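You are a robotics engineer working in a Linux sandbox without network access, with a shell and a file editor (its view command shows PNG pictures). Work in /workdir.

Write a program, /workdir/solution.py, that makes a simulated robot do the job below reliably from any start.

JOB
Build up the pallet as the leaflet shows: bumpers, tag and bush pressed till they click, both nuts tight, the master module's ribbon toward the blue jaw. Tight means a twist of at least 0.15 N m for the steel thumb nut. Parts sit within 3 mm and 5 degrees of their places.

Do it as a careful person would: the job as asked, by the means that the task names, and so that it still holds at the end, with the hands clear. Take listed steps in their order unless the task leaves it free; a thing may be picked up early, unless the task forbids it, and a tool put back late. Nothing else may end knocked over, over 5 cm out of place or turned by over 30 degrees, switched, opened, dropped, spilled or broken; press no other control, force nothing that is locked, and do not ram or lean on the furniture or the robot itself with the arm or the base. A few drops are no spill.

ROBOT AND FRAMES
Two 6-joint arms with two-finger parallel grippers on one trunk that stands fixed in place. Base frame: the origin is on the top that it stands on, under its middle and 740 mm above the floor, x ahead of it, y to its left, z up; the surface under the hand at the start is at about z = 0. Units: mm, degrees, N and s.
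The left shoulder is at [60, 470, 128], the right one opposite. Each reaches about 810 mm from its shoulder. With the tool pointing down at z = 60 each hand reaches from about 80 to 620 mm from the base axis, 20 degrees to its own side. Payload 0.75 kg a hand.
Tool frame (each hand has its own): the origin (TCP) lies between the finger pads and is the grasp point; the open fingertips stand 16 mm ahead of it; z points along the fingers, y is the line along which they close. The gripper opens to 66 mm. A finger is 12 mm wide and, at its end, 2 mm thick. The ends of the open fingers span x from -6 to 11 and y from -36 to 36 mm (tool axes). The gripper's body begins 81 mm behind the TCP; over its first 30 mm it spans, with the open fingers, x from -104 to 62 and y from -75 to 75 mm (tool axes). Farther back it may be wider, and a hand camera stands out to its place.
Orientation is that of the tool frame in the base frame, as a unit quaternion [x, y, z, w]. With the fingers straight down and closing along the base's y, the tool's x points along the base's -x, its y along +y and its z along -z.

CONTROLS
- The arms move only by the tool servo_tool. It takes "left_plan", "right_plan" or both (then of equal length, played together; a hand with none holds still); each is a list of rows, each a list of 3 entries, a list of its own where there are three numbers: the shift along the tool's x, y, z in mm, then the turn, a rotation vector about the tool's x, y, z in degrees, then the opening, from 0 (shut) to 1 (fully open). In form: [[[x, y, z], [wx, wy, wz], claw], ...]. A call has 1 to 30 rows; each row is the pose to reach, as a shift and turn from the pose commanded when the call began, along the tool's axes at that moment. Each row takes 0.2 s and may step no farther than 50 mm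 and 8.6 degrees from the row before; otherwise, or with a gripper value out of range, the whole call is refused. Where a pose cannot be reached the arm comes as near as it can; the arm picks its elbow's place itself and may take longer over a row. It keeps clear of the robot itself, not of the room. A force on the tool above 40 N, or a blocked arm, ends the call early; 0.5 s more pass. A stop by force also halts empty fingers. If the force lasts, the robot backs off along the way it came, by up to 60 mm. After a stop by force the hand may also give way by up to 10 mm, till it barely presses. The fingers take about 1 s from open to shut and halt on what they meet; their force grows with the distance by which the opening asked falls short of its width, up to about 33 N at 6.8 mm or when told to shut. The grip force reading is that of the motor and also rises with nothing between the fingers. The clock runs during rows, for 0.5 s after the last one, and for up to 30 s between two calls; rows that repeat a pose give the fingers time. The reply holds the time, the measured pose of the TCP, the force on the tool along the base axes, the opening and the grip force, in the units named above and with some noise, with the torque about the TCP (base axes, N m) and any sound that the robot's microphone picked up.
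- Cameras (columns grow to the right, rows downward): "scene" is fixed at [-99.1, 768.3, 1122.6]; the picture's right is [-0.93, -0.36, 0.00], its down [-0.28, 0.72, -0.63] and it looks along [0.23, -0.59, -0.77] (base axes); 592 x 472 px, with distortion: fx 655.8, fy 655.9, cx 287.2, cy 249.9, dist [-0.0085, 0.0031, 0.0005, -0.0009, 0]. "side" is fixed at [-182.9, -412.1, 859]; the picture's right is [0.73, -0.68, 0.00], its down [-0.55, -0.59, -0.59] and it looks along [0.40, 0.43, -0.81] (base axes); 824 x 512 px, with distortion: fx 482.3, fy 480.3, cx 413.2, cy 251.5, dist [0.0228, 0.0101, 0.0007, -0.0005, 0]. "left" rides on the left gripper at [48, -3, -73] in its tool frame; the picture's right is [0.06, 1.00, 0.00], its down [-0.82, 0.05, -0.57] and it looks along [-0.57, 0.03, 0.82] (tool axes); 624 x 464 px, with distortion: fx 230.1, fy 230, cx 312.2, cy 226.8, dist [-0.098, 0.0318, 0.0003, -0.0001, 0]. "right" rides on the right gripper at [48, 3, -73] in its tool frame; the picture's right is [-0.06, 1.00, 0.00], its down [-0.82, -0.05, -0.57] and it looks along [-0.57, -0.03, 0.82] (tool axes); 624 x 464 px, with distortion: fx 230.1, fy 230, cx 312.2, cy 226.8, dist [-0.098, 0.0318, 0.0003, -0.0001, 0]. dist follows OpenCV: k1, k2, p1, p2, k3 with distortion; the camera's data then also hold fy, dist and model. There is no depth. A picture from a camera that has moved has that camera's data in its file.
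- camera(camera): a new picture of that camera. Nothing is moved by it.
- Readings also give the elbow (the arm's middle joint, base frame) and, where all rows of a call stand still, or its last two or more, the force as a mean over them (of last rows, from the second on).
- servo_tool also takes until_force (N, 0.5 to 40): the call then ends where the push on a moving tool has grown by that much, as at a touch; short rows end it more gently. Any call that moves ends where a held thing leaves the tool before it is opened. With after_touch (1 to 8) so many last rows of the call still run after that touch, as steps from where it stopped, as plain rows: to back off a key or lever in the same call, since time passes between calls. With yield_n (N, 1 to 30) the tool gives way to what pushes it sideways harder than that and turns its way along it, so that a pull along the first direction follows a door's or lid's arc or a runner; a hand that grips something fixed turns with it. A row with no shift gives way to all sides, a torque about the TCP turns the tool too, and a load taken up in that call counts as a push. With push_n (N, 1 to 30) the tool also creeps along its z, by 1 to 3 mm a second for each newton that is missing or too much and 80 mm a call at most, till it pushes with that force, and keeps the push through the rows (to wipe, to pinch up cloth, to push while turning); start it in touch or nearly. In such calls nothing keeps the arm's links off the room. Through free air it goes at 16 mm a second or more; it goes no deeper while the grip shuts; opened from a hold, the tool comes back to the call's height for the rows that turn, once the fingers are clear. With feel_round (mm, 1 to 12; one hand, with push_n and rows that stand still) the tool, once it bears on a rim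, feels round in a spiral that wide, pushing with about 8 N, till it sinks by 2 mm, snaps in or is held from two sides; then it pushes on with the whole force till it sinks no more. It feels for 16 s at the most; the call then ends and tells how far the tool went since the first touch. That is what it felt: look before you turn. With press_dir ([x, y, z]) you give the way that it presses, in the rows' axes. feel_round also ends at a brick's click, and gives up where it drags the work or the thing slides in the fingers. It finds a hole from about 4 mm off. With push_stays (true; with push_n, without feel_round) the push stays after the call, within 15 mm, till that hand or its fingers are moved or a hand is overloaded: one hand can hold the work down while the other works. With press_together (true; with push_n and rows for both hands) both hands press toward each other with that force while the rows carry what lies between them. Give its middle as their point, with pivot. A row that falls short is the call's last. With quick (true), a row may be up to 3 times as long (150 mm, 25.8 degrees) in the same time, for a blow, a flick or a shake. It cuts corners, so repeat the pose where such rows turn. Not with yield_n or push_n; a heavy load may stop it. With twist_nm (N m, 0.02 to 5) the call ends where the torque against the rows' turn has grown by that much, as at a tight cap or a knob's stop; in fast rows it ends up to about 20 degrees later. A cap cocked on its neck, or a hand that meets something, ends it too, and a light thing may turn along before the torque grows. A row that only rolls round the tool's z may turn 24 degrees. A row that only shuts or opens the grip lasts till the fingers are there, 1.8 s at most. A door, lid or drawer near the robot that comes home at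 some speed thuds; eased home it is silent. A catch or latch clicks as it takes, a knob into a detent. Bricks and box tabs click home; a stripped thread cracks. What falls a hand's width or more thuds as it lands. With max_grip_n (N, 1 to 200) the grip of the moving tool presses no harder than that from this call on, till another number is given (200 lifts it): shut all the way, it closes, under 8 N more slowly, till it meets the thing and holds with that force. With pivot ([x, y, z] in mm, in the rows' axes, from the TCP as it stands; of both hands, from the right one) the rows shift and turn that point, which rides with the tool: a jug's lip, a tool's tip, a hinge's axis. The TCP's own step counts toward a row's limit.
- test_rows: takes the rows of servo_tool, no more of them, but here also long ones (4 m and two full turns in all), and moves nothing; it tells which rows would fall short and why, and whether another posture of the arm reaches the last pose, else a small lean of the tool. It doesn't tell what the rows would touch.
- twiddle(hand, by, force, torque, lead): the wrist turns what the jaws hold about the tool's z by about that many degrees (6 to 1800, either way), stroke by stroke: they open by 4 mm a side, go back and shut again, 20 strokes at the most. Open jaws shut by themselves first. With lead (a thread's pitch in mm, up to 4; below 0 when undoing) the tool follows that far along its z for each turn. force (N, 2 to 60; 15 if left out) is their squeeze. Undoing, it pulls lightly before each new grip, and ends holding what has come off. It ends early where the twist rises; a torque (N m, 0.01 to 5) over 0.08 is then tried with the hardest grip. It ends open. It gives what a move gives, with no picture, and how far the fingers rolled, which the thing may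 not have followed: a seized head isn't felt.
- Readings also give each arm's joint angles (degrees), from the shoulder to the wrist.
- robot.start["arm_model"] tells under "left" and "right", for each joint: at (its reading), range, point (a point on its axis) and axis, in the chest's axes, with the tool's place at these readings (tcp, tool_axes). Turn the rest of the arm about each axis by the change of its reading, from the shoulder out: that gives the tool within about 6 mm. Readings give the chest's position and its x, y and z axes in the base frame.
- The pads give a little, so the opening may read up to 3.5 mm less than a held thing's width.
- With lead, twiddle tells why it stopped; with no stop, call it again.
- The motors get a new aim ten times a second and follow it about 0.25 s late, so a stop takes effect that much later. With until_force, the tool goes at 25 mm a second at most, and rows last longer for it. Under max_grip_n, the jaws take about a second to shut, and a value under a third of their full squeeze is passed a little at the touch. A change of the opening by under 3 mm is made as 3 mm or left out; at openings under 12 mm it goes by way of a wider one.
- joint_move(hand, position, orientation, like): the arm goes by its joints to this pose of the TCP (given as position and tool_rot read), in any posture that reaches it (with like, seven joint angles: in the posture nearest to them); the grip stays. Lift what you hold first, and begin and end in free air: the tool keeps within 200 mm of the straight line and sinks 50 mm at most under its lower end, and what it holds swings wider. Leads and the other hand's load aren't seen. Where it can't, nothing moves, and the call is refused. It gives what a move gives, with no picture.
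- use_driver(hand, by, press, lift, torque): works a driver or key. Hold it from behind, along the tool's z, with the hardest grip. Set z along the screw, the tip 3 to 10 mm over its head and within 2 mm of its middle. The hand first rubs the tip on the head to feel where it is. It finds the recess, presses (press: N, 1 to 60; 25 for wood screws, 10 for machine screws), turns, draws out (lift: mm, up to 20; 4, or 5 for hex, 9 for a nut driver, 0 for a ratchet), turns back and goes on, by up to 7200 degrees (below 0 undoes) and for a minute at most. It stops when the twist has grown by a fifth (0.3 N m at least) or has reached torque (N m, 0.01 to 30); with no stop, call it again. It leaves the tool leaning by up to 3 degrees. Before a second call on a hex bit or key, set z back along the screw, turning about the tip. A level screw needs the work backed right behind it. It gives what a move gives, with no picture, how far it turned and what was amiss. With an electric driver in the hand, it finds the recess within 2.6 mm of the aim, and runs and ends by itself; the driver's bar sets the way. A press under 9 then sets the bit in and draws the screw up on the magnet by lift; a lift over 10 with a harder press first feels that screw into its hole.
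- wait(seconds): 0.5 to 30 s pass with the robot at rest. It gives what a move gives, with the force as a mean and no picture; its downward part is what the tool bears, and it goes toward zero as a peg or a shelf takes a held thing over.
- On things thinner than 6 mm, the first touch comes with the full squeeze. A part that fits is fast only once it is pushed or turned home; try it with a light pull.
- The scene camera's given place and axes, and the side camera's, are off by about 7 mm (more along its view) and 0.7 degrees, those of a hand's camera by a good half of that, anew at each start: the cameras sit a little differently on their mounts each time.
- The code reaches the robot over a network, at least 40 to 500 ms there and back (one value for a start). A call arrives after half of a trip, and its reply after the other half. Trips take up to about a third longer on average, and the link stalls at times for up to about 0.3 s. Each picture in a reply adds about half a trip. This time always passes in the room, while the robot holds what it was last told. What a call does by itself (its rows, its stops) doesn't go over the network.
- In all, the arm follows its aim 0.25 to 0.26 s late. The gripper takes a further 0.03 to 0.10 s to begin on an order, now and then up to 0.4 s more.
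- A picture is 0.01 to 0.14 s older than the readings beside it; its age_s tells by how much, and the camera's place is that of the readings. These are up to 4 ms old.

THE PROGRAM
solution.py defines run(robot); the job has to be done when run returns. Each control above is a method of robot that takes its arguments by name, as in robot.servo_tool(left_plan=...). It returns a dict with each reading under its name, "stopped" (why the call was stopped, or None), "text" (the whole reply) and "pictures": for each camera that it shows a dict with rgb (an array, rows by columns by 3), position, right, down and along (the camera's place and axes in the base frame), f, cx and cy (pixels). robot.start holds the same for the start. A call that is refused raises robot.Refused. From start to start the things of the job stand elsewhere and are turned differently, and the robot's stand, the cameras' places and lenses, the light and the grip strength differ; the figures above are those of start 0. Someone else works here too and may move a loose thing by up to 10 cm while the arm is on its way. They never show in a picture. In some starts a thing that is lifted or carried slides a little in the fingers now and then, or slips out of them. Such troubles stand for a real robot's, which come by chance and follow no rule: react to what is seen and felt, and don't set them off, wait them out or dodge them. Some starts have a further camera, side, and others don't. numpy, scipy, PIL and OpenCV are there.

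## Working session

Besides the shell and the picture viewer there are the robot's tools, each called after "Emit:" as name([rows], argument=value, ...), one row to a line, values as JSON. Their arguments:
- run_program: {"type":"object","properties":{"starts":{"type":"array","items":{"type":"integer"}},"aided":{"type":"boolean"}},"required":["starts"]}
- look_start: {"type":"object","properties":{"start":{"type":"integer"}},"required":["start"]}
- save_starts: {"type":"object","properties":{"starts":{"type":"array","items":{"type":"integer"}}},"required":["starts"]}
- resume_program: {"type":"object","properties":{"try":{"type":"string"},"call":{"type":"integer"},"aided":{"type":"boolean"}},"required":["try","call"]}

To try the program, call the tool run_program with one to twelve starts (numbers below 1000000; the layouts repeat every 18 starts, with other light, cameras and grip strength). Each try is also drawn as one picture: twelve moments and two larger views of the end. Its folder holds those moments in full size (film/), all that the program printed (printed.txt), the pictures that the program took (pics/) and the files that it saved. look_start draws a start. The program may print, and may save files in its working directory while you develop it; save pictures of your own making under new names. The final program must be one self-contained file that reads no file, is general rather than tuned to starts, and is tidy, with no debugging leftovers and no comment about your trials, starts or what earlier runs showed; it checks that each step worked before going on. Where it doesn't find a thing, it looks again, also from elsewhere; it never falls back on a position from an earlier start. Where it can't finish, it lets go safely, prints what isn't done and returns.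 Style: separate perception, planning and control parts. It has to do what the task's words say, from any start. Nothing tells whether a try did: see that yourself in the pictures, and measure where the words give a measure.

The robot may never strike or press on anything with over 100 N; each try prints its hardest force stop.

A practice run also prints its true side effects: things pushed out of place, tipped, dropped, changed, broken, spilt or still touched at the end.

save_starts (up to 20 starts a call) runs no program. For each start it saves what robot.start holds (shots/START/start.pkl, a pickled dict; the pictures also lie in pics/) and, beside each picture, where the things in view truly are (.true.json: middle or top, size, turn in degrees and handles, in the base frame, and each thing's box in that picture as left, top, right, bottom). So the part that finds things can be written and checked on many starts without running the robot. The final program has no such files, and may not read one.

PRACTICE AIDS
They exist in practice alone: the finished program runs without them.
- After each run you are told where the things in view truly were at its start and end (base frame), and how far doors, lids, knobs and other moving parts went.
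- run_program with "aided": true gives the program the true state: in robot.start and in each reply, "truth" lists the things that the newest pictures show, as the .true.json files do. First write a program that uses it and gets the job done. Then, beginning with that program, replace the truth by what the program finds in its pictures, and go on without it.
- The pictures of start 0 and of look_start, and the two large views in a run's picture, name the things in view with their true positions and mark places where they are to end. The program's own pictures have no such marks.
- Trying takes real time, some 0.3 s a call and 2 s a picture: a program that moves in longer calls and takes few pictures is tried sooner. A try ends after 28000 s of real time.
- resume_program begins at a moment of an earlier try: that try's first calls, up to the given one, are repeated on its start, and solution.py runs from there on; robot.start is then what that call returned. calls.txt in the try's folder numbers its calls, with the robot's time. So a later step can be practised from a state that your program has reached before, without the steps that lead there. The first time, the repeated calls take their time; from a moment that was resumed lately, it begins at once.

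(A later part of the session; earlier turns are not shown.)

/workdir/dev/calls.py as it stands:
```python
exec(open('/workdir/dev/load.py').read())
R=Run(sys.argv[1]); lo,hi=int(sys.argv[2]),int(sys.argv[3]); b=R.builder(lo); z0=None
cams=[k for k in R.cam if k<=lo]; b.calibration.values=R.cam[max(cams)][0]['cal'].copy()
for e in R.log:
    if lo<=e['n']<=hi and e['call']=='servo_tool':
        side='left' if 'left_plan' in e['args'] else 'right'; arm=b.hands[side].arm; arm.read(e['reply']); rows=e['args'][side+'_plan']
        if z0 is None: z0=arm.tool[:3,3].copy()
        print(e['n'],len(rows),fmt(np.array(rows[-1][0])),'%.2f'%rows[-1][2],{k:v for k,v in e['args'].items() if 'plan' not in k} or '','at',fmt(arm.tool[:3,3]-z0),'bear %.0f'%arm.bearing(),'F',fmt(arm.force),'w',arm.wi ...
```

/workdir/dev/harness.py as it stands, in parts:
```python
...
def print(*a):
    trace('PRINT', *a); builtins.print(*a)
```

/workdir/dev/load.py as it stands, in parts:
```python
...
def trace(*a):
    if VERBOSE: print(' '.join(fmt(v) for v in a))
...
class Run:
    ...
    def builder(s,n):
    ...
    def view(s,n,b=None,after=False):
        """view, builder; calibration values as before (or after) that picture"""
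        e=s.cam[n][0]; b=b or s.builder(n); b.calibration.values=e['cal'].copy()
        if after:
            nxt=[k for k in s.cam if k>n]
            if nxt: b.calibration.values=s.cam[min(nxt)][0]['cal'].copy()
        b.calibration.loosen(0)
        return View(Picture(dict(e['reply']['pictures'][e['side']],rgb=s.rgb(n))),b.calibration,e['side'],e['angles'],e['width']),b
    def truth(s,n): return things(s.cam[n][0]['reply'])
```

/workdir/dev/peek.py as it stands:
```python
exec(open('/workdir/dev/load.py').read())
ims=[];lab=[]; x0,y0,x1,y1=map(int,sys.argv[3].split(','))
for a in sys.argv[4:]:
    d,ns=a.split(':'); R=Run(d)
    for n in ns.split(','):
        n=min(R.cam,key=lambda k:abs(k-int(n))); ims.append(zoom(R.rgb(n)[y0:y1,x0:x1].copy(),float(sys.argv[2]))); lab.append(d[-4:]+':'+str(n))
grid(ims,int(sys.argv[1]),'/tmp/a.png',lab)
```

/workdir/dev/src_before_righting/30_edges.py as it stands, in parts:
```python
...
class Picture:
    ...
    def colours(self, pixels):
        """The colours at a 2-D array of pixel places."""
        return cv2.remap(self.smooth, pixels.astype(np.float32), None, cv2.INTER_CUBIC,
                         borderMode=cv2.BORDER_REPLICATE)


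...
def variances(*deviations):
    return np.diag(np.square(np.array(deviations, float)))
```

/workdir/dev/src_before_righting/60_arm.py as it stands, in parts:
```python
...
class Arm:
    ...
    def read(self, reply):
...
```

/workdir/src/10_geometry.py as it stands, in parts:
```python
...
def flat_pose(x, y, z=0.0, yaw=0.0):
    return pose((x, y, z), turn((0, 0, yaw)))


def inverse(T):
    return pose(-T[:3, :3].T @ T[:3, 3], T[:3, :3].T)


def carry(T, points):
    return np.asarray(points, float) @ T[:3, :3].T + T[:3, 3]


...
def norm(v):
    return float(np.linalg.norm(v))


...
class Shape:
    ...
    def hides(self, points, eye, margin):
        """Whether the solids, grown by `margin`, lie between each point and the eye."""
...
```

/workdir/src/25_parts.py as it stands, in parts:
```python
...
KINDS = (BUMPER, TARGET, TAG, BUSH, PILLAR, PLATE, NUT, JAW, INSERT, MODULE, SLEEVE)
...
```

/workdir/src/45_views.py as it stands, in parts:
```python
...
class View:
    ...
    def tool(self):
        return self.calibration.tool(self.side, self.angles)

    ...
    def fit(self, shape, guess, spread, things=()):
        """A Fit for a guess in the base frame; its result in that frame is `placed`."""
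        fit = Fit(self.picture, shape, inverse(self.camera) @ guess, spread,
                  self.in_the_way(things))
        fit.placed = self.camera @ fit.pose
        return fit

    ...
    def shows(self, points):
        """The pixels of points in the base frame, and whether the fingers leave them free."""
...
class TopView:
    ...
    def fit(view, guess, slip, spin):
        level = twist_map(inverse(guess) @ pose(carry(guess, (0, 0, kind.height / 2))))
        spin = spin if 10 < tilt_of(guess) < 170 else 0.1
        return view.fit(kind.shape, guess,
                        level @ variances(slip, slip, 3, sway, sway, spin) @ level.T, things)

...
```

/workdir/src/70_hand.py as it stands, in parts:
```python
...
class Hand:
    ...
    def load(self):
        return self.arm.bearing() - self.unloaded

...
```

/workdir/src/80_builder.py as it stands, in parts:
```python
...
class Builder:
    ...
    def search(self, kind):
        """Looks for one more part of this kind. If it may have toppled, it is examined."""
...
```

```bash
cd /workdir && python3 dev/peek.py 2 1 0,0,624,464 038_start48:338,301 038_start51:678,680 ; python3 dev/calls.py 038_start51 672 682 | cut -c1-250
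```

```text
672 5 [3.1 0.9 26.8] 0.58  at [0.0 0.0 0.0] bear 3 F [0.2 -0.4 3.3] w 38.4  
673 1 [0.3 -0.3 2.5] 0.58  at [-0.4 0.4 -2.8] bear 4 F [1.9 0.0 4.4] w 38.4  
674 1 [0.0 0.0 0.0] 0.00  at [-0.5 0.6 -3.3] bear 3 F [-0.8 0.1 2.7] w 20.9  
675 5 [-8.3 2.8 -89.0] 0.00  at [1.2 1.0 74.2] bear -5 F [0.2 1.7 -4.6] w 20.9  
676 29 [354.4 73.8 -17.7] 0.00  at [-84.9 344.0 72.9] bear 1 F [-3.4 -7.8 -2.2] w 14.8  
677 17 [3.9 -1.9 -54.8] 1.00  at [-85.2 344.2 111.5] bear -4 F [0.6 0.7 -3.8] w 66.1  
679 14 [1.1 0.5 19.6] 1.00  at [-84.0 344.9 108.9] bear 2 F [-2.2 -4.9 -0.5] w 66.1  
681 20 [-319.1 -149.8 -22.3] 1.00  at [-78.0 3.1 138.4] bear -7 F [6.2 1.8 0.1] w 66.1  
682 6 [-46.7 -138.5 24.3] 1.00  at [-41.2 734.0 123.5] bear 4 F [-5.4 4.2 -1.3] w 65.4  
```

View /tmp/a.png

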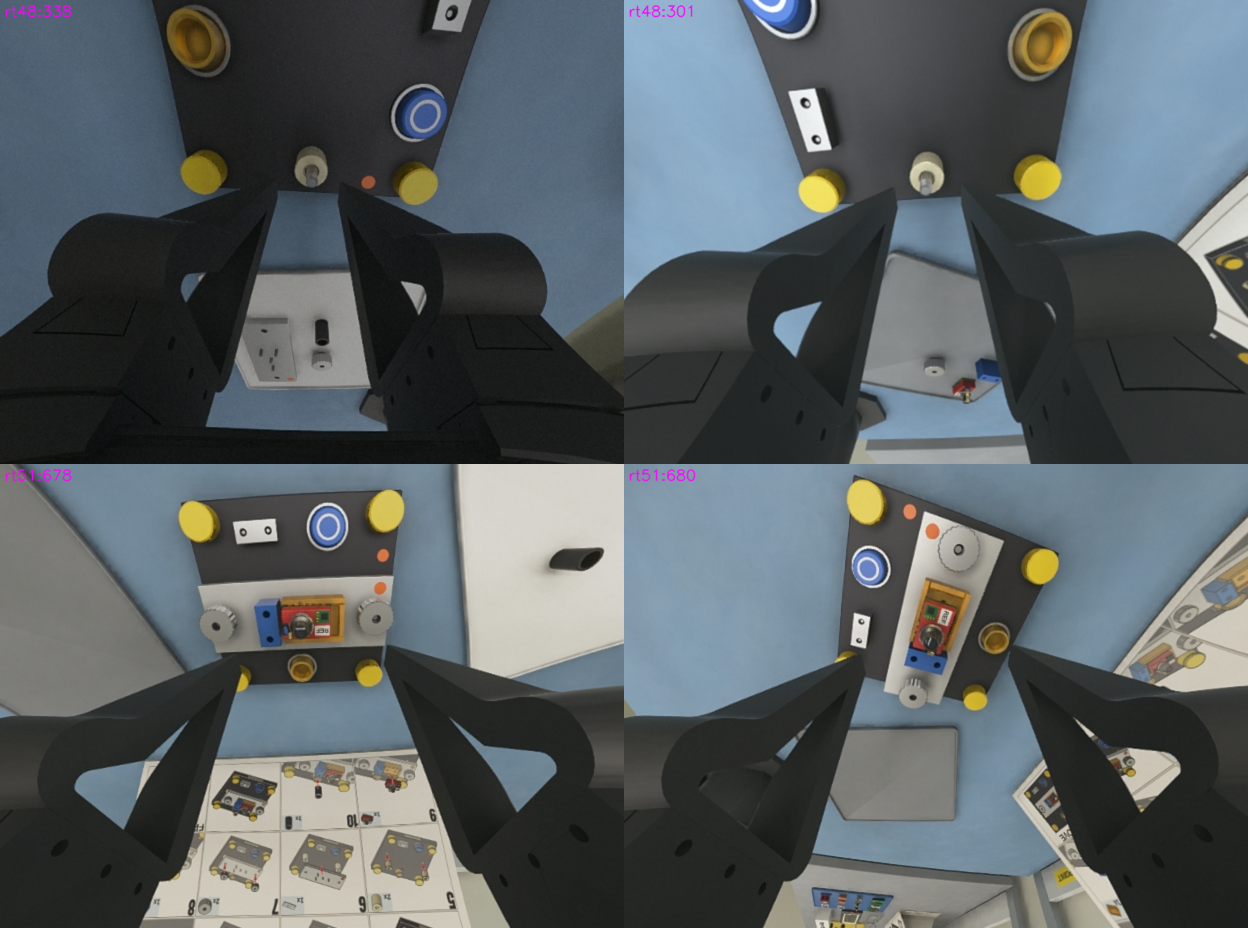

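```bash
cd /workdir && grep -H "slipped" runs/0[23]*/trace.txt | grep -v "03[5-7]_" | cut -c1-140; ls -d runs/02[5-9]* runs/03* | wc -l; cat src/50_planning.py
```

```text
runs/024_start12/trace.txt:392 PRINT Trying again: the steel thumb nut slipped out of the fingers
runs/024_start16/trace.txt:364 PRINT Trying again: the nest plate slipped out of the fingers
runs/026_start20/trace.txt:519 PRINT Trying again: the steel thumb nut slipped out of the fingers
runs/026_start27/trace.txt:336 PRINT Trying again: the nest plate slipped out of the fingers
runs/028_start29/trace.txt:48 PRINT SETBACK the steel thumb nut slipped out of the fingers
runs/031_start22/trace.txt:440 PRINT Trying again: the steel thumb nut slipped out of the fingers
runs/031_start25/trace.txt:410 PRINT Trying again: the steel thumb nut slipped out of the fingers
runs/031_start29/trace.txt:520 PRINT Trying again: the steel thumb nut slipped out of the fingers
runs/031_start30/trace.txt:381 PRINT Trying again: the steel thumb nut slipped out of the fingers
runs/031_start31/trace.txt:393 PRINT Trying again: the steel thumb nut slipped out of the fingers
runs/031_start33/trace.txt:372 PRINT Trying again: the nest plate slipped out of the fingers
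runs/031_start34/trace.txt:427 PRINT Trying again: the steel thumb nut slipped out of the fingers
runs/034_start46/trace.txt:391 PRINT Trying again: the nest plate slipped out of the fingers
runs/038_start37/trace.txt:379 PRINT Trying again: the nest plate slipped out of the fingers
runs/038_start51/trace.txt:676 PRINT Trying again: the master module slipped out of the fingers
59


# ======================================================================================
# Planning: which hand takes which part where, and how it is turned
# ======================================================================================

PICK_GAP, RELEASE_GAP = 16.0, 11.0      # how much wider than a part the fingers open
TURNING_ROOM = 160.0                    # between the mast's axis and a hand that turns
NEVER = 1000.0                          # the cost of what can't be done


def grasp_on(kind, placed, grip, lean=0.0):
    """The tool's pose for taking a part, turned by `grip` against it. A nut is held near the
    axis that the wrist rolls about, other parts in the middle of the fingertips."""
    if tilt_of(placed) <= ASKEW:
        half = (0, 0, kind.height / 2)
        placed = flat_pose(*carry(placed, half) - half, yaw_of(placed))
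    tips = pose((0, 0, kind.hold + 0.05 * abs(lean)), turn((0, lean, 0)) @ turn((0, 0, grip)))
    return placed @ tips @ pose((1.5 if kind is NUT else TIP_X, 0, TIP_Z)) @ DOWN


def grasp_across(kind, placed, grip, lean):
    """The tool's pose for taking a toppled part by its waist, leaning the way that it lies."""
    rotation = turn((0, 0, bearing_of(placed))) @ turn((0, lean, 0)) @ turn((0, 0, grip))
    waist = carry(placed, (0, 0, kind.waist))
    tips = 5.0 if tilt_of(placed) < 135 else 0.5
    return pose(waist, rotation) @ pose((TIP_X, 0, TIP_Z - tips)) @ DOWN


def equal_turns(kind):
    return np.arange(0, 360, kind.period or 15)


def finger_points(opening):
    """Points round the lower part of both fingers, in the tool's axes."""
    return np.array([(x, side * (opening / 2 + y), TIP_Z - up)
                     for up in (0, 7, 14, 22, 32, 45) for side in (1, -1)
                     for x in (-1.5 - 0.37 * up, TIP_X, 8.4 + 0.2 * up)
                     for y in (0.1 * up, 2 + 0.44 * up)])


def off_mast(tool):
    """The nearest pose at which the hand can turn any way without meeting the mast."""
    place = tool[:2, 3]
    return pose((*place * max(TURNING_ROOM / norm(place) - 1, 0), 0)) @ tool


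def likeliest_offset(stalls):
    """Where a seat most likely lies from where it is seen, given the offsets at which a part
    didn't go in."""
    places = np.array(list(itertools.product(np.arange(-8, 9) * 0.3, repeat=2)))
    chance = np.exp(-0.5 * (places ** 2).sum(1) / 1.0 ** 2)
    for stall in stalls:
        chance *= 1 - 0.6 * np.exp(-0.5 * ((places - stall) ** 2).sum(1) / 0.6 ** 2)
    return places[chance.argmax()]


class Transfer:
    """A hand takes a part, whose axes are first turned by `source_turn`, with the given grip
    and lean. It goes to a step's seat, turned by `seat_turn`, or else to a spot on the table."""

    def __init__(self, cost, side, part, grip, source_turn, step=None, seat_turn=0.0, spot=None,
                 lean=0.0):
        self.cost, self.side, self.part, self.grip, self.lean = cost, side, part, grip, lean
        self.source_turn, self.step, self.seat_turn, self.spot = source_turn, step, seat_turn, spot

    @property
    def source(self):
        return self.part.pose @ flat_pose(0, 0, 0, self.source_turn)

    @property
    def grasp(self):
        grasp = grasp_across if self.part.toppled else grasp_on
        return grasp(self.part.kind, self.source, self.grip, self.lean)


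class Planner:
    BODY = np.array([(x, y, -81) for x in np.linspace(-104, 75, 16)
                     for y in np.linspace(-75, 75, 13)]
                    + [(66, y, -60) for y in np.linspace(-24, 24, 5)])      # and the camera
    # The grip, the lean at the pick and the most lean back at the set-down:
    RIGHTING = ((0, 0, 43), (0, 32, 43), (180, 0, 32), (180, 43, 32))
    LEANING = tuple(itertools.product((0, 180), (-34, -22, 0, 22, 34), (43,)))

    def __init__(self, workplace, chains):
        self.workplace, self.chains = workplace, chains

    def strain(self, side, tool, least_slack=0.0):
        """A cost for how near a pose comes to the arm's limits, the robot or the leaflet."""
        chain = self.chains[side]
        roll = abs(wrap(yaw_of(tool @ DOWN) - chain.heading(tool[:3, 3])))
        slack = chain.slack(pose((0, 0, 12)) @ tool)
        if roll > 166 or slack < least_slack:
            return NEVER
        body = carry(tool, self.BODY)
        forearm = np.linspace(carry(tool, chain.wrist), chain.shoulder, 20)
        mast = min(MAST.clearance(body).min(), MAST.clearance(forearm).min() - 25)
        if mast < 2:
            return NEVER
        behind = body - self.workplace.pallet[:3, 3]
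        gaps = [mast - 9, chain.span(tool[:3, 3]) - 138 - 50 * np.sin(min(roll, 90) * RAD),
                (self.workplace.LEAFLET_GAP + 0.3 * body[:, 2] - behind[:, 0]
                 + np.maximum(np.abs(behind[:, 1]) - 260, 0)).min()]
        gaps += [-10 for other, there in self.workplace.refused if other == side
                 and norm(there[:2, 3] - tool[:2, 3]) < 25
                 and abs(yaw_of(there @ inverse(tool))) < 20]
        return (2 * sum(max(10 - gap, 0) for gap in gaps) + 0.3 * max(roll - 150, 0)
                + 0.3 * max(40 - slack, 0) + 0.01 * (600 - slack))

    def crowding(self, tool, opening, things):
        """A cost for how near the open fingers come to other things."""
        gap = clearance(carry(tool, finger_points(opening)), things + [(MAST, pose())], 170)
        return 2 * max(6 - gap, 0) + 10 * max(1 - gap, 0)

    def grasp_costs(self, side, kind, placed, grip, gap, things, least_slack=0.0):
        """The cost of holding a part at a pose, for each turn that leaves it the same."""
        costs = []
        for angle in equal_turns(kind):
            tool = grasp_on(kind, placed @ flat_pose(0, 0, 0, angle), grip)
            cost = self.strain(side, tool, least_slack)
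            if cost < NEVER:
                cost += self.crowding(tool, min(kind.width + gap, FULL_OPENING), things)
            costs.append(cost)
        return np.array(costs)

    def seat_costs(self, side, step, grip):
        """As above at a seat, where the camera should stand over the pallet's middle."""
        kind, seat = step.kind, self.workplace.seat(step)
        costs = self.grasp_costs(side, kind, seat, grip, RELEASE_GAP,
                                 self.workplace.mounted_things(step, step.host), 10)
        entry = pose((0, 0, step.entry - seat[2, 3])) @ grasp_on(kind, seat, grip)
        costs += NEVER * (self.chains[side].slack(entry) < 10)
        x, y = step.seat[:2, 3]
        askew = np.abs(wrap(equal_turns(kind) + grip - np.arctan2(y, x) / RAD))
        return costs + askew * (0.08 if np.hypot(x, y) > 30 else 0.0)

    def pick_costs(self, side, part, grip):
        return self.grasp_costs(side, part.kind, part.pose, grip, PICK_GAP,
                                self.workplace.things(part))

    def ways(self, kind):
        return [(side, grip) for side in self.chains
                for grip in ((0, 180) if kind.period == 360 else (0,))]

    def next_transfer(self, steps):
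        """The easiest transfer that does one of the steps, or else prepares it; or None."""
        parts = sorted(self.workplace.parts_of(steps[0].kind), key=lambda part: -part.support)
        standing = [part for part in parts if not part.askew]
        transfer = self.plain_transfer(steps, standing) if standing else None
        return transfer or next(filter(None, map(self.leaning_transfer, parts)), None)

    def plain_transfer(self, steps, parts):
        """The easiest transfer of one of these parts with an upright tool, or None."""
        kind = steps[0].kind
        turns, direct = equal_turns(kind), []
        picks = {(part, way): self.pick_costs(way[0], part, way[1]) + 10 * (1 - part.support)
                 for part in parts for way in self.ways(kind)}
        seats = {(step, way): self.seat_costs(way[0], step, way[1])
                 for step in steps for way in self.ways(kind)}
        for (part, way), pick in picks.items():
            if self.workplace.over_pallet(part.position):
                pick = pick + NEVER         # it may sit askew there; the table squares it
            for step in steps:
                swing = (yaw_of(self.workplace.seat(step)) + turns[None]
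                         - yaw_of(part.pose) - turns[:, None])
                costs = pick[:, None] + seats[step, way][None] + 0.015 * np.abs(wrap(swing))
                first, second = np.unravel_index(costs.argmin(), costs.shape)
                direct.append(Transfer(costs.min(), way[0], part, way[1], turns[first], step,
                                       turns[second]))
        best = min(direct, key=lambda transfer: transfer.cost)
        if best.cost < 60:
            return best
        onward = {way: min(seats[step, way].min() for step in steps) for way in self.ways(kind)}
        relay = self.relay(kind, picks, onward)
        best = relay if relay and relay.cost + 25 < best.cost else best
        return best if best.cost < NEVER else None

    def stance(self, step):
        """The hand that best gets at a mounted part, and how it is turned against the seat."""
        costs = {side: self.seat_costs(side, step, 0) for side in self.chains}
        side = min(costs, key=lambda side: costs[side].min())
        return side, equal_turns(step.kind)[costs[side].argmin()]

    def relay(self, kind, picks, onward):
        """The easiest transfer to a bare spot from which a hand can go on to a seat."""
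        things, turns, best = self.workplace.things(), equal_turns(kind), None
        for spot, tightness in self.bare_spots(kind):
            there = {(side, grip): self.grasp_costs(side, kind, spot, grip, PICK_GAP, things)
                     for side, grip in onward}
            rest = tightness + min(there[way].min() + onward[way] for way in onward)
            for (part, way), pick in picks.items():
                cost = pick.min() + there[way].min() + rest
                if best is None or cost < best.cost:
                    best = Transfer(cost, way[0], part, way[1], turns[pick.argmin()],
                                    spot=spot @ flat_pose(0, 0, 0, turns[there[way].argmin()]))
        return best

    def leaning_cost(self, side, tool, part):
        """The cost of holding a part with a tool that may lean."""
        cost = self.strain(side, tool, 10)
        if cost < NEVER:
            body, things = carry(tool, self.BODY), self.workplace.things(part)
            room = min(clearance(body, things), body[:, 2].min() - TRAY_RIM)
            cost += NEVER * (room < 3) + 2 * max(12 - room, 0)
            cost += self.crowding(tool, part.kind.width + PICK_GAP, things)
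        return cost

    def leaning_transfer(self, part):
        """The easiest transfer with a leaning tool to a free place, or None. A toppled part
        is taken leaning one way and set down leaning the other way."""
        kind, options, tilt = part.kind, [], tilt_of(part.pose) * part.toppled
        next_rest = max([0] + [fall for fall in kind.falls if fall < tilt - 10])
        spins = [0] if 10 < tilt < 170 else equal_turns(kind)
        leans, places = self.RIGHTING, self.workplace.free_places(part)
        if not part.toppled:
            leans = self.LEANING
            places += [(spot[:3, 3], yaw_of(spot) + angle) for spot, tightness
                       in self.bare_spots(kind, part) if tightness < 20
                       for angle in range(0, 360, 180 if kind.period else 60)]
        for side, (grip, lean, back) in itertools.product(self.chains, leans):
            picks = [Transfer(0, side, part, grip, spin, lean=lean) for spin in spins]
            pick = self.easiest([(self.leaning_cost(side, pick.grasp, part), pick, pick.grasp)
                                 for pick in picks])
            if pick is None:
                continue
            left = max(tilt - lean - back, 0)
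            cost = (pick.cost + 0.3 * (abs(lean) + left) + 60 * (left > 25)
                    + 200 * (left > next_rest + 25))
            for place, bearing in places:
                spot = kind.lying(*place, bearing, left)
                tool = spot @ inverse(pick.source) @ pick.grasp
                transfer = Transfer(0, side, part, grip, pick.source_turn, spot=spot, lean=lean)
                options.append((cost + self.leaning_cost(side, tool, part), transfer, tool))
        return self.easiest(options)

    def easiest(self, options):
        """Of (cost, transfer, tool pose) triples, the cheapest transfer that can be done."""
        for cost, transfer, tool in sorted(options, key=lambda option: option[0]):
            if cost < NEVER and self.chains[transfer.side].reaches(tool):
                transfer.cost = cost
                return transfer
        return None

    def outlooks(self, place):
        """A hand, and poses from which its camera sees a place aslant from three sides."""
        height = self.workplace.top_along(place, place, 80) + 58
        options = []
        for side, first in itertools.product(self.chains, range(0, 60, 20)):
            pairs = [[flat_pose(*place[:2], height, yaw + flip) @ pose((-20, 0, 0)) @ DOWN
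                      for flip in (0, 180)] for yaw in (first - 60, first, first + 60)]
            tools = [min(pair, key=lambda tool: self.strain(side, tool)) for pair in pairs]
            options.append((sum(self.strain(side, tool) for tool in tools), side, tools))
        _, side, tools = min(options, key=lambda option: option[0])
        return side, [tool for tool in tools if self.strain(side, tool) < 60]

    def bare_spots(self, kind, leaving=None):
        """Poses on the bare table within both hands' reach, each with a cost for tightness."""
        x, y = np.meshgrid(np.arange(110, 420, 8.0), np.arange(-120, 121, 8.0))
        places = np.c_[x.ravel(), y.ravel()]
        slack = np.array([min(chain.slack(hand_pose((*place, 45), 0))
                              for chain in self.chains.values()) for place in places])
        places, slack = places[slack > 5], slack[slack > 5]
        wide = min(kind.width + PICK_GAP, FULL_OPENING) / 2 + 4
        outline = np.array([(i * kind.length / 2, j * kind.breadth / 2, 0)
                            for i in np.linspace(-1, 1, 9) for j in (-1, 0, 1)]
                           + [(i, j * wide, 0) for i in (-6, 6) for j in (-1, 1)])
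        spots = []
        for yaw in range(0, kind.period or 1, 15):
            if kind.period:
                room = self.workplace.room_at(
                    places[:, None] + carry(flat_pose(0, 0, 0, yaw), outline)[:, :2], leaving).min(1)
            else:
                room = self.workplace.room_at(places, leaving) - wide
            tightness = 2 * np.maximum(16 - room, 0) + NEVER * (room < 4)
            rank = (tightness + 0.3 * np.maximum(40 - slack, 0)
                    + np.maximum(165 - np.linalg.norm(places, axis=1), 0))
            spots += [(flat_pose(*places[k], 0, yaw), tightness[k])
                      for k in np.argsort(rank)[:3 if kind.period else 8] if rank[k] < NEVER]
        return spots
```

```bash
cd /workdir && cat src/30_edges.py src/20_models.py
```

```text
# ======================================================================================
# Perception: pictures, and fitting shapes to their edges
# ======================================================================================

def edge_field(image, blur, half_contrast=12.0):
    """The edges of a colour image as vectors at twice the angle of their normals. Their
    length nears 1 for all edges that are well above the given contrast."""
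    dx, dy = (cv2.Sobel(image, cv2.CV_32F, k, 1 - k, scale=1 / 8) for k in (1, 0))
    xx, yy, xy = ((a * b).sum(2) for a, b in ((dx, dx), (dy, dy), (dx, dy)))
    field = np.dstack([xx - yy, 2 * xy]) / (xx + yy + half_contrast ** 2)[:, :, None]
    return cv2.GaussianBlur(field, (0, 0), blur)


def doubled(normals):
    x, y = normals.T
    return np.c_[x * x - y * y, 2 * x * y]


class Picture:
    """A picture with its lens. Camera axes: x to the right, y down, z along the view."""

    def __init__(self, data):
        self.rgb = np.asarray(data["rgb"])[:, :, :3]
        self.smooth = cv2.GaussianBlur(self.rgb.astype(np.float32), (0, 0), 0.6)
        self.height, self.width = self.rgb.shape[:2]
        self.focal = np.array([data["f"], data.get("fy", data["f"])], float)
        self.centre = np.array([data["cx"], data["cy"]], float)
        self.dist = np.array(data.get("dist", np.zeros(5)), float)
        axes = np.array([data["right"], data["down"], data["along"]], float).T
        self.given = pose(data["position"], Rotation.from_matrix(axes).as_matrix())
        self.edges = edge_field(self.smooth, 0.7)

    def project(self, points):
        depth = np.maximum(points[:, 2], 1e-3)
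        x, y = points[:, 0] / depth, points[:, 1] / depth
        k1, k2, p1, p2, k3 = self.dist
        r2 = x * x + y * y
        gain = 1 + np.minimum(r2, 4) * (k1 + np.minimum(r2, 4) * (k2 + np.minimum(r2, 4) * k3))
        return np.c_[x * gain + 2 * p1 * x * y + p2 * (r2 + 2 * x * x),
                     y * gain + p1 * (r2 + 2 * y * y) + 2 * p2 * x * y] * self.focal + self.centre

    def inside(self, pixels, border=3):
        return ((pixels > border) & (pixels < (self.width - 1 - border,
                                               self.height - 1 - border))).all(1)

    def rays(self, pixels):
        lens = np.array([[self.focal[0], 0, self.centre[0]], [0, self.focal[1], self.centre[1]],
                         [0, 0, 1]])
        pixels = np.asarray(pixels, float).reshape(-1, 1, 2)
        criteria = (cv2.TERM_CRITERIA_COUNT, 30, 0)
        flat = cv2.undistortPointsIter(pixels, lens, self.dist, None, None, criteria)[:, 0]
        return np.c_[flat, np.ones(len(flat))]

    def colours(self, pixels):
        """The colours at a 2-D array of pixel places."""
        return cv2.remap(self.smooth, pixels.astype(np.float32), None, cv2.INTER_CUBIC,
                         borderMode=cv2.BORDER_REPLICATE)


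class Outline:
    """The visible edge points of a shape, each with the picture's contrast across it."""

    STEP = 0.5

    def __init__(self, picture, shape, placed, others, reach, spacing=2.5):
        eye = inverse(placed)[:3, 3]
        points, tangents, numbers = shape.edge_points(eye, spacing / picture.focal[0])
        seen = carry(placed, points)
        keep = (seen[:, 2] > 15) & picture.inside(picture.project(seen))
        keep &= ~shape.hides(points, eye, -0.12)
        for other, where, margin in others:
            back = inverse(where)
            keep[keep] = ~other.hides(carry(back, seen[keep]), back[:3, 3], margin)
        self.faint = shape.contrast
        self.points, self.numbers, seen = points[keep], numbers[keep], seen[keep]
        self.count = len(seen)
        if not self.count:
            return
        self.pixels = picture.project(seen)
        rates = np.stack([(picture.project(seen + 0.01 * axis) - self.pixels) * 100
                          for axis in placed[:3, :3].T], axis=2)
        along = np.einsum("nij,nj->ni", rates, tangents[keep])
        along /= np.linalg.norm(along, axis=1, keepdims=True) + 1e-9
        self.normals = np.c_[along[:, 1], -along[:, 0]]
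        by_shift = np.einsum("ni,nij->nj", self.normals, rates)
        self.jacobian = np.c_[by_shift, np.cross(self.points, by_shift) * RAD]
        self.flow = np.concatenate([rates, np.cross(self.points[:, None], rates) * RAD], axis=2)
        self.half = int(reach / self.STEP) + 2
        offsets = np.arange(-self.half - 1, self.half + 2) * self.STEP
        grid = self.pixels[:, None] + offsets[None, :, None] * self.normals[:, None]
        profile = sum(picture.colours(grid + s * along[:, None]) for s in (-0.9, 0, 0.9)) / 3
        self.slope = profile[:, 2:] - profile[:, :-2]
        self.contrast = np.linalg.norm(self.slope, axis=2)

    def peaks(self):
        """Offsets and strengths of the contrast's maxima; the strength is 0 elsewhere."""
        left, mid, right = self.contrast[:, :-2], self.contrast[:, 1:-1], self.contrast[:, 2:]
        found = (mid > left) & (mid >= right)
        fine = 0.5 * (left - right) / np.minimum(left - 2 * mid + right, -1e-6)
        offsets = (np.arange(1 - self.half, self.half) + np.where(found, fine, 0)) * self.STEP
        return offsets, np.where(found, mid, 0)

    def matches(self, expected, width):
        """For each point the edge that best fits its expected offset, and a weight for it."""
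        offsets, strength = self.peaks()
        merit = strength * np.exp(-0.5 * ((offsets - expected[:, None]) / (1.5 * width)) ** 2)
        pick = np.arange(self.count), merit.argmax(1)
        offset, strength = offsets[pick], strength[pick]
        weight = strength ** 4 / (strength ** 4 + self.faint ** 4)
        return offset, weight / (1 + ((offset - expected) / width) ** 2) ** 2

    def evidence(self, width):
        """Normal equations for the twist that moves the points onto their edges. Each edge
        may lie a little to one side as a whole, which is left out of the evidence."""
        offset, weight = self.matches(np.zeros(self.count), width)
        weight = weight / max(0.3, width / 2) ** 2
        J = self.jacobian
        members = (self.numbers[:, None] == np.unique(self.numbers)) * weight[:, None]
        shared = J.T @ members
        scaled = shared / (members.sum(0) + 1 / max(0.15, width / 5) ** 2)
        return (J.T @ (weight[:, None] * J) - scaled @ shared.T,
                J.T @ (weight * offset) - scaled @ (members.T @ offset))

    def support(self):
        """The share of the points that lie on an edge."""
        return float(self.matches(np.zeros(self.count), 1.0)[1].mean()) if self.count else 0.0


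class Fit:
    """The pose of a shape in the camera's axes that best suits the picture and a first guess.
    `spread` is the covariance of the guess, as a twist in the shape's axes."""

    FEWEST = 12

    def __init__(self, picture, shape, guess, spread, others=()):
        self.pose, self.information = guess, np.zeros((6, 6))
        self.support, self.count = 0.0, 0
        self.outline = None
        trust = np.linalg.inv(spread)
        if not self._search(picture, shape, spread, others):
            return
        for width in (1.6, 1.0, 0.7, 0.55):
            outline = Outline(picture, shape, self.pose, others, 2 + 2 * width)
            if outline.count < self.FEWEST:
                return
            self.information, pull = outline.evidence(width)
            pull += trust @ twist_between(self.pose, guess)
            self.pose = nudged(self.pose, np.linalg.solve(self.information + trust, pull))
        self.outline = Outline(picture, shape, self.pose, others, 3)
        self.support, self.count = self.outline.support(), self.outline.count
        self.spread = np.linalg.inv(self.information + trust)
        moved = twist_between(guess, self.pose)
        self.surprise = float(np.sqrt(moved @ trust @ moved))

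    def _search(self, picture, shape, spread, others):
        """Tries many poses about the guess, in ever narrower rounds."""
        draws = np.random.default_rng(0).normal(size=(2500, 6))
        draws[0] = 0
        root = np.linalg.cholesky(spread)
        for scale in (1.2, 0.5, 0.22, 0.1):
            outline = Outline(picture, shape, self.pose, others, 1, 3.5)
            if outline.count < self.FEWEST / 2:
                return False
            wander = scale * np.sqrt(((outline.jacobian @ root) ** 2).sum(1).mean())
            if wander < 0.6:
                break
            field = cv2.GaussianBlur(picture.edges, (0, 0), max(0.3, wander / 7))
            twists = scale * draws @ root.T
            pixels = outline.pixels + (twists @ outline.flow.reshape(-1, 6).T).reshape(
                len(twists), -1, 2)
            found = cv2.remap(field, pixels.astype(np.float32), None, cv2.INTER_LINEAR)
            merit = found.reshape(len(twists), -1) @ doubled(outline.normals).ravel()
            merit *= 1 - 0.006 * scale ** 2 * (draws ** 2).sum(1)
            self.pose = nudged(self.pose, twists[merit.argmax()])
        return True


def variances(*deviations):
    return np.diag(np.square(np.array(deviations, float)))


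# ======================================================================================
# What is known beforehand: the gripper, the pallet and the parts (mm)
# ======================================================================================

DOWN = pose(rotation=np.diag([-1.0, 1.0, -1.0]))
FULL_OPENING = 66.0
TIP_Z = 16.0        # the fingertips along the tool's z
TIP_X = 3.4         # the middle of their ends along the tool's x


def hand_pose(position, yaw, lean=(0, 0, 0)):
    """The tool pointing down, then leant about the base's axes. At yaw 0 its camera looks
    ahead."""
    return pose(position, turn(lean) @ turn((0, 0, yaw))) @ DOWN


def gripper_shape(opening):
    shape = Shape()
    for side in (1, -1):
        def at(x, y, z):
            return x, side * (opening / 2 + y), z
        shape.line(at(8.35, 2.02, 16), at(15.55, 17.79, -20))
        shape.line(at(8.35, -0.08, 16), at(-1.44, -0.08, 16))
        shape.line(at(-1.44, -0.08, 16), at(-21.62, 5.6, -39))
        shape.hull([at(x, y, 16) for x in (8.35, -1.44) for y in (0, 2)]
                   + [at(x, y, -45) for x in (20.5, -23.8) for y in (6.2, 28.7)])
        shape.hull([at(x, y, -31) for x in (18.5, -20) for y in (4.8, 24)]
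                   + [at(x, y, z) for x in (26.5, -35) for y in (6, 42) for z in (-38, -100)])
    return shape


TRAY = 3.0          # between the table's top and the floor of a tray
TRAY_RIM = 14.0
DECK = 14.0         # the pallet's top
MAST = Shape().drum(0, 0, 0, 58, 53).drum(0, 0, 58, 900, 36)      # the robot's trunk


def pallet_shape():
    shape = Shape().block(0, 0, 2, DECK - 0.8, 159.6, 159.6)
    for i in (1, -1):
        for j in (1, -1):
            shape.drum(66 * i, 66 * j, DECK, 22, 4, "").circle(66 * i, 66 * j, 23, 2.9)
        shape.drum(58 * i, 0, DECK, 43, 3, "").drum(58 * i, 0, 43, 48.5, 3, "side")
        shape.circle(58 * i, 0, 49.3, 2.7)
    for x in (17, 35):
        shape.drum(x, -58, DECK, 21.5, 2, "").circle(x, -58, 23, 1.15)
    shape.drum(-26, -58, DECK, 17.9, 15.3, "top").drum(0, 58, DECK, 17.9, 14.35, "top")
    return shape.circle(-70, -38, DECK + 0.1, 4.5)
```

```bash
cd /workdir && cat > /tmp/q.py <<'E'
exec(open('/workdir/dev/load.py').read())
R=Run('038_start51')
for e in R.log:
    if 674<=e['n']<=677:
        print(e['n'],e['call'],e['reply']['text'][:900].replace('\n',' | '))
        if 'right_plan' in e['args']: print(len(e['args']['right_plan']), np.array(e['args']['right_plan'][-1][0]),np.array(e['args']['right_plan'][-1][1]))
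print([t for t in R.truth(678) if 'module' in t['name']])
print([t for t in R.truth(671) if 'module' in t['name']])
E
OMP_NUM_THREADS=1 timeout 300 python3 /tmp/q.py; python3 dev/peek.py 2 4 220,100,420,220 038_start51:678 >/dev/null; grep -h "held\|still" runs/03[148]_*/trace.txt | wc -l
```

```text
674 servo_tool time: 1039.2 | left_position: [275.4, 432.7, 180.1] | left_tool_rot: [-0.009, 1.0, 0.009, 0.026] | left_wrist_force: [-0.7, -0.4, -0.2] | left_mean force: [0.06, 0.04, -0.01] | left_torque: [0.0, 0.0, -0.01] | left_gripper_width: 37.6 | left_gripper_force: 0.0 | left_joint angles: [11.3, -27.9, 0.0, 125.9, -1.7, 79.4, 12.5] | left_elbow: [-25.8, 487.2, 421.0] | right_position: [362.1, -433.8, 26.6] | right_tool_rot: [0.521, 0.853, -0.02, 0.022] | right_wrist_force: [-0.8, 0.1, 2.7] | right_mean force: [0.28, 0.08, 2.92] | right_torque: [0.09, 0.01, 0.0] | right_gripper_width: 20.9 | right_gripper_force: 32.8 | right_joint angles: [9.0, 3.4, 0.0, 128.0, -4.5, 48.3, 74.7] | right_elbow: [135.9, -458.0, 423.9] | right joints allow a turn about the tool's z of: [100.0, -250.0] | chest position: [0.0, 0.0, 128.0] | chest axes: [[1.0, 0.0, 0.0], [0.0, 1.0, 0.0], [0.0, 0.0, 1.0]]
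1 [0. 0. 0.] [0. 0. 0.]
675 servo_tool time: 1040.9 | left_position: [275.4, 432.7, 180.1] | left_tool_rot: [-0.008, 1.0, 0.009, 0.026] | left_wrist_force: [0.8, 0.0, 0.3] | left_torque: [-0.01, 0.0, -0.01] | left_gripper_width: 37.6 | left_gripper_force: 0.0 | left_joint angles: [11.3, -27.9, 0.0, 125.9, -1.7, 79.4, 12.5] | left_elbow: [-25.8, 487.2, 421.0] | right_position: [364.0, -435.6, 104.0] | right_tool_rot: [0.527, 0.849, -0.023, 0.026] | right_wrist_force: [0.2, 1.7, -4.6] | right_torque: [0.01, -0.2, 0.02] | right_gripper_width: 20.9 | right_gripper_force: 32.6 | right_joint angles: [9.1, -5.1, 0.0, 120.5, -4.4, 64.1, 74.6] | right_elbow: [91.9, -464.9, 432.1] | right joints allow a turn about the tool's z of: [100.0, -250.0] | chest position: [0.0, 0.0, 128.0] | chest axes: [[1.0, 0.0, 0.0], [0.0, 1.0, 0.0], [0.0, 0.0, 1.0]]
5 [ -8.26   2.75 -89.  ] [-1.81 -1.24  1.08]
676 servo_tool time: 1047.4 | left_position: [275.4, 432.7, 180.1] | left_tool_rot: [-0.009, 1.0, 0.009, 0.026] | left_wrist_force: [1.3, -0.5, 0.8] | left_torque: [0.02, 0.0, 0.0] | left_gripper_width: 37.6 | left_gripper_force: 0.0 | left_joint angles: [11.3, -27.9, 0.0, 125.9, -1.7, 79.4, 12.5] | left_elbow: [-25.8, 487.2, 421.0] | right_position: [276.1, -88.1, 102.0] | right_tool_rot: [0.744, -0.667, 0.03, -0.008] | right_wrist_force: [-3.4, -7.8, -2.2] | right_torque: [0.22, -0.03, -0.03] | right_gripper_width: 14.8 | right_gripper_force: 33.8 | right_joint angles: [62.2, 18.8, 0.0, 89.0, -3.9, 72.3, -32.9] | right_elbow: [130.8, -335.0, 393.0] | right joints allow a turn about the tool's z of: [200.0, -140.0] | chest position: [0.0, 0.0, 128.0] | chest axes: [[1.0, 0.0, 0.0], [0.0, 1.0, 0.0], [0.0, 0.0, 1.0]]
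29 [354.43  73.76 -17.73] [  -3.29   -1.02 -160.43]
677 servo_tool time: 1051.5 | left_position: [275.4, 432.7, 180.1] | left_tool_rot: [-0.009, 1.0, 0.009, 0.026] | left_wrist_force: [0.3, -0.2, -0.1] | left_torque: [0.01, 0.02, -0.03] | left_gripper_width: 37.6 | left_gripper_force: 0.0 | left_joint angles: [11.3, -27.9, 0.0, 125.9, -1.7, 79.4, 12.5] | left_elbow: [-25.8, 487.2, 421.0] | right_position: [276.2, -88.0, 140.6] | right_tool_rot: [-0.062, 0.997, -0.014, 0.031] | right_wrist_force: [0.6, 0.7, -3.8] | right_torque: [0.18, -0.13, 0.04] | right_gripper_width: 66.1 | right_gripper_force: 0.1 | right_joint angles: [62.2, 16.6, 0.0, 84.7, -3.9, 78.3, 55.8] | right_elbow: [127.1, -344.0, 398.1] | right joints allow a turn about the tool's z of: [110.0, -230.0] | chest position: [0.0, 0.0, 128.0] | chest axes: [[1.0, 0.0, 0.0], [0.0, 1.0, 0.0], [0.0, 0.0, 1.0]]
17 [  3.94  -1.95 -54.85] [-0.17 -2.89 90.04]
[{'name': 'master module', 'centre': [273.0, -95.0, 69.0], 'size': [34.0, 22.0, 27.0], 'yaw': -91.0, 'tilt': 0, 'foot_top_z': [55.0, 83.0]}]
[{'name': 'master module', 'centre': [361.0, -431.0, 18.0], 'size': [34.0, 22.0, 27.0], 'yaw': 109.0, 'tilt': 0, 'foot_top_z': [4.0, 31.0]}]
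1042
```

```bash
cd /workdir && cat > dev/colstat.py <<'E'
exec(open('/workdir/dev/load.py').read())
import re
out=[]
for d in sorted(glob.glob('/workdir/runs/'+sys.argv[1]+'*')):
    d=os.path.basename(d); R=Run(d)
    if not R.states: continue
    kind=None; b=None
    for n,l in R.lines:
        if '=====' in l:
            b=R.builder(n+1); kind=None
            for k in KINDS:
                if k.name in l: kind=k
        if ' again ' in l:
            kind=[k for k in KINDS if k.name in l][0]
        if (' again ' in l or ' at seat ' in l) and kind and n in R.cam:
            v,_=R.view(n,b,after=True)
            ts=[t for t in R.truth(n) if t['name']==kind.name and t['tilt']<5]
            if not ts: continue
            t=min(ts,key=lambda t:norm(np.array(t['centre'][:2])-v.tool[:2,3]))
            g=flat_pose(*t['centre'][:2],t['foot_top_z'][0],t['yaw'])
            f=v.fit(kind.shape,g,variances(3,3,2,.7,.7,2 if kind.period else .1))
            if f.support<0.55: continue
            eye=(inverse(f.placed)@v.camera)[:3,3]
            for i,p in enumerate(kind.paints):
                px,free=v.shows(carry(f.placed,p.spots))
                if free.mean()<.7: continue
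                free&=~kind.shape.hides(p.spots+(0,0,1.2),eye,0.0)
                if free.sum()<4: continue
                r,gr,bl=np.median(v.picture.colours(px[None,free])[0],axis=0); T=r+gr+bl
                out.append((d,n,v.side,kind.name,i,'seat' if 'seat' in l else 'tray',(r-bl)/T,(gr-(r+bl)/2)/T,T/3,np.percentile(v.picture.smooth.mean(2),90)))
pickle.dump(out,open('/tmp/col_%s.pkl'%sys.argv[1],'wb'))
E
export OMP_NUM_THREADS=1; (timeout 550 python3 dev/colstat.py 034 2>&1 | tail -3) & (timeout 550 python3 dev/colstat.py 038 2>&1 | tail -3) ; wait
cat > /tmp/q.py <<'E'
exec(open('/workdir/dev/load.py').read())
o=sum([pickle.load(open(f,'rb')) for f in glob.glob('/tmp/col_*.pkl')],[])
for k in KINDS:
    for i,p in enumerate(k.paints):
        for w in ('tray','seat'):
            a=np.array([r[6:] for r in o if r[3]==k.name and r[4]==i and r[5]==w])
            if len(a): print('%-16s %d %s n=%3d'%(k.name,i,w,len(a)),'warm %.2f %.2f (%.2f %.2f) green %.3f %.3f (%.3f %.3f) bright %.0f %.0f %.0f (%.0f %.0f)'%(a[:,0].min(),a[:,0].max(),*p.ranges[0],a[:,1].min(),a[:,1].max(),*p.ranges[1],a[:,2].min(),np.percentile(a[:,2],5),a[:,2].max(),*p.ranges[2]))
E
python3 /tmp/q.py
```

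```text
corner bumper    0 tray n=213 warm 0.21 0.42 (0.10 0.50) green 0.071 0.146 (0.055 0.200) bright 77 103 202 (0 255)
corner bumper    0 seat n=103 warm 0.29 0.41 (0.10 0.50) green 0.093 0.149 (0.055 0.200) bright 86 119 191 (0 255)
switch target    0 tray n= 49 warm -0.02 0.06 (-0.07 0.09) green -0.004 0.024 (-0.040 0.040) bright 58 99 255 (75 255)
switch target    0 seat n= 23 warm -0.02 0.06 (-0.07 0.09) green -0.005 0.015 (-0.040 0.040) bright 100 109 248 (75 255)
data tag         0 tray n= 46 warm -0.38 -0.24 (-0.50 -0.17) green -0.065 -0.040 (-0.120 0.020) bright 61 76 147 (0 255)
data tag         0 seat n= 26 warm -0.37 -0.26 (-0.50 -0.17) green -0.067 -0.041 (-0.120 0.020) bright 60 81 139 (0 255)
sleeve bush      0 tray n= 74 warm 0.23 0.33 (0.04 0.40) green 0.037 0.080 (0.010 0.120) bright 80 85 179 (0 255)
sleeve bush      0 seat n= 46 warm 0.24 0.31 (0.04 0.40) green 0.039 0.075 (0.010 0.120) bright 62 92 149 (0 255)
spacer pillar    0 tray n= 89 warm -0.00 0.12 (-0.03 0.15) green 0.000 0.033 (-0.020 0.060) bright 134 162 255 (120 255)
spacer pillar    0 seat n= 46 warm 0.04 0.13 (-0.03 0.15) green 0.012 0.033 (-0.020 0.060) bright 114 147 239 (120 255)
nest plate       0 tray n= 48 warm -0.01 0.06 (-0.07 0.09) green -0.000 0.018 (-0.040 0.040) bright 137 149 205 (75 255)
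nest plate       0 seat n= 22 warm -0.01 0.06 (-0.07 0.09) green 0.002 0.018 (-0.040 0.040) bright 144 157 208 (75 255)
nest plate       1 tray n= 42 warm 0.27 0.43 (0.12 0.60) green -0.087 -0.024 (-0.150 0.085) bright 121 125 177 (0 255)
nest plate       1 seat n= 20 warm 0.24 0.40 (0.12 0.60) green -0.078 -0.040 (-0.150 0.085) bright 121 122 173 (0 255)
steel thumb nut  0 tray n= 64 warm -0.02 0.06 (-0.07 0.09) green -0.006 0.014 (-0.040 0.040) bright 120 127 255 (75 255)
steel thumb nut  0 seat n= 64 warm -0.02 0.07 (-0.07 0.09) green -0.003 0.018 (-0.040 0.040) bright 84 108 199 (75 255)
jaw block        0 tray n= 62 warm -0.35 -0.24 (-0.50 -0.17) green -0.047 -0.024 (-0.120 0.020) bright 71 80 172 (0 255)
jaw block        0 seat n= 22 warm -0.33 -0.25 (-0.50 -0.17) green -0.048 -0.030 (-0.120 0.020) bright 96 96 158 (0 255)
nest insert      0 tray n= 65 warm 0.25 0.38 (0.18 0.60) green 0.010 0.066 (-0.120 0.085) bright 95 107 194 (0 255)
nest insert      0 seat n= 22 warm 0.26 0.37 (0.18 0.60) green 0.015 0.053 (-0.120 0.085) bright 113 122 176 (0 255)
master module    0 tray n= 66 warm 0.22 0.46 (0.08 0.60) green -0.200 -0.093 (-0.250 0.010) bright 52 65 122 (0 255)
master module    0 seat n= 15 warm 0.26 0.39 (0.08 0.60) green -0.169 -0.119 (-0.250 0.010) bright 85 88 125 (0 255)
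master module    1 tray n= 66 warm -0.01 0.07 (-0.07 0.16) green -0.005 0.016 (-0.070 0.040) bright 135 151 243 (90 255)
master module    1 seat n= 15 warm 0.01 0.07 (-0.07 0.16) green -0.004 0.012 (-0.070 0.040) bright 124 152 215 (90 255)
master module    2 tray n= 66 warm -0.04 0.11 (-0.10 0.15) green 0.093 0.247 (0.010 0.400) bright 50 53 96 (0 150)
master module    2 seat n= 15 warm -0.03 0.17 (-0.10 0.15) green -0.011 0.197 (0.010 0.400) bright 62 65 143 (0 150)
lens sleeve      0 tray n= 44 warm -0.03 0.08 (-0.12 0.12) green -0.003 0.029 (-0.060 0.060) bright 34 37 60 (0 100)
lens sleeve      0 seat n= 16 warm -0.03 0.08 (-0.12 0.12) green 0.001 0.025 (-0.060 0.060) bright 43 44 63 (0 100)
```

```bash
cd /workdir && cat > /tmp/q.py <<'E'
import glob,pickle,re,os
for f in sorted(glob.glob('/workdir/runs/0[23]*/trace.txt')):
    d=os.path.dirname(f)
    if re.search('03[5-7]_|028_',d): continue
    L=[l for l in open(f) if 'slipped' in l]
    if not L: continue
    log=pickle.load(open(d+'/log.pkl','rb'))
    for l in L:
        n=int(l.split()[0]); e=[e for e in log if e['n']==n][0]; r=e['reply']
        side='left' if 'left_plan' in e['args'] else 'right'
        print(os.path.basename(d),n,'t=%.0f'%r['time'],l.split('the ')[1][:16],len(e['args'][side+'_plan']),r[side+'_position'],r[side+'_gripper_width'],r['stopped'])
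E
python3 /tmp/q.py; grep -h " held " runs/03[148]_*/trace.txt | awk '{print}' | python3 -c "
import sys,re
for l in sys.stdin:
    m=re.search(r'\[(.*)\]',l); v=list(map(float,m.group(1).split()))
    if abs(v[2])>2.5 or abs(v[0])>2.5 or abs(v[4])>6: print(l.strip())
" | head -30
```

```text
024_start12 392 t=576 steel thumb nut  5 [263.3, -312.4, 91.6] 0.0 stopped in row 5 (right hand): the held thing left the tool; the commanded pose is now the measured one
024_start16 364 t=511 nest plate slipp 5 [244.0, 195.1, 90.3] 0.0 stopped in row 5 (left hand): the held thing left the tool; the commanded pose is now the measured one
026_start20 519 t=847 steel thumb nut  30 [324.4, -35.1, 87.1] 0.0 stopped in row 11 (right hand): the held thing left the tool; the commanded pose is now the measured one
026_start27 336 t=482 nest plate slipp 5 [326.7, 242.2, 89.2] 0.0 stopped in row 5 (left hand): the held thing left the tool; the commanded pose is now the measured one
031_start22 440 t=607 steel thumb nut  1 [269.2, -388.4, 70.8] 0.0 None
031_start25 410 t=621 steel thumb nut  1 [301.6, 288.3, 66.1] 0.0 None
031_start29 520 t=860 steel thumb nut  1 [326.3, 368.5, 75.7] 0.0 None
031_start30 381 t=560 steel thumb nut  1 [274.9, -96.8, 99.7] 0.0 None
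031_start31 393 t=575 steel thumb nut  1 [216.4, -81.6, 96.9] 0.0 None
031_start33 372 t=544 nest plate slipp 7 [277.2, -92.3, 88.1] 0.0 stopped in row 7 (right hand): the held thing left the tool; the commanded pose is now the measured one
031_start34 427 t=609 steel thumb nut  1 [268.1, -259.4, 60.5] 0.0 None
034_start46 391 t=586 nest plate slipp 11 [279.6, 197.5, 91.1] 0.0 stopped in row 6 (left hand): the held thing left the tool; the commanded pose is now the measured one
038_start37 379 t=548 nest plate slipp 5 [348.3, 344.8, 90.3] 0.0 stopped in row 5 (left hand): the held thing left the tool; the commanded pose is now the measured one
038_start51 676 t=1047 master module sl 29 [276.1, -88.1, 102.0] 14.8 None
772 held (0.76 0.42) 88 [0.4 -0.0 3.2 0.1 0.1 -0.0]
849 held (0.63 0.66) 201 [1.7 0.2 -2.8 -0.7 2.3 0.2]
185 held (0.85 0.85) 97 [-0.1 0.2 2.6 0.6 -0.3 0.4]Traceback (most recent call last):
  File "<string>", line 4, in <module>
    m=re.search(r'\[(.*)\]',l); v=list(map(float,m.group(1).split()))
                                                 ^^^^^^^
AttributeError: 'NoneType' object has no attribute 'group'
```

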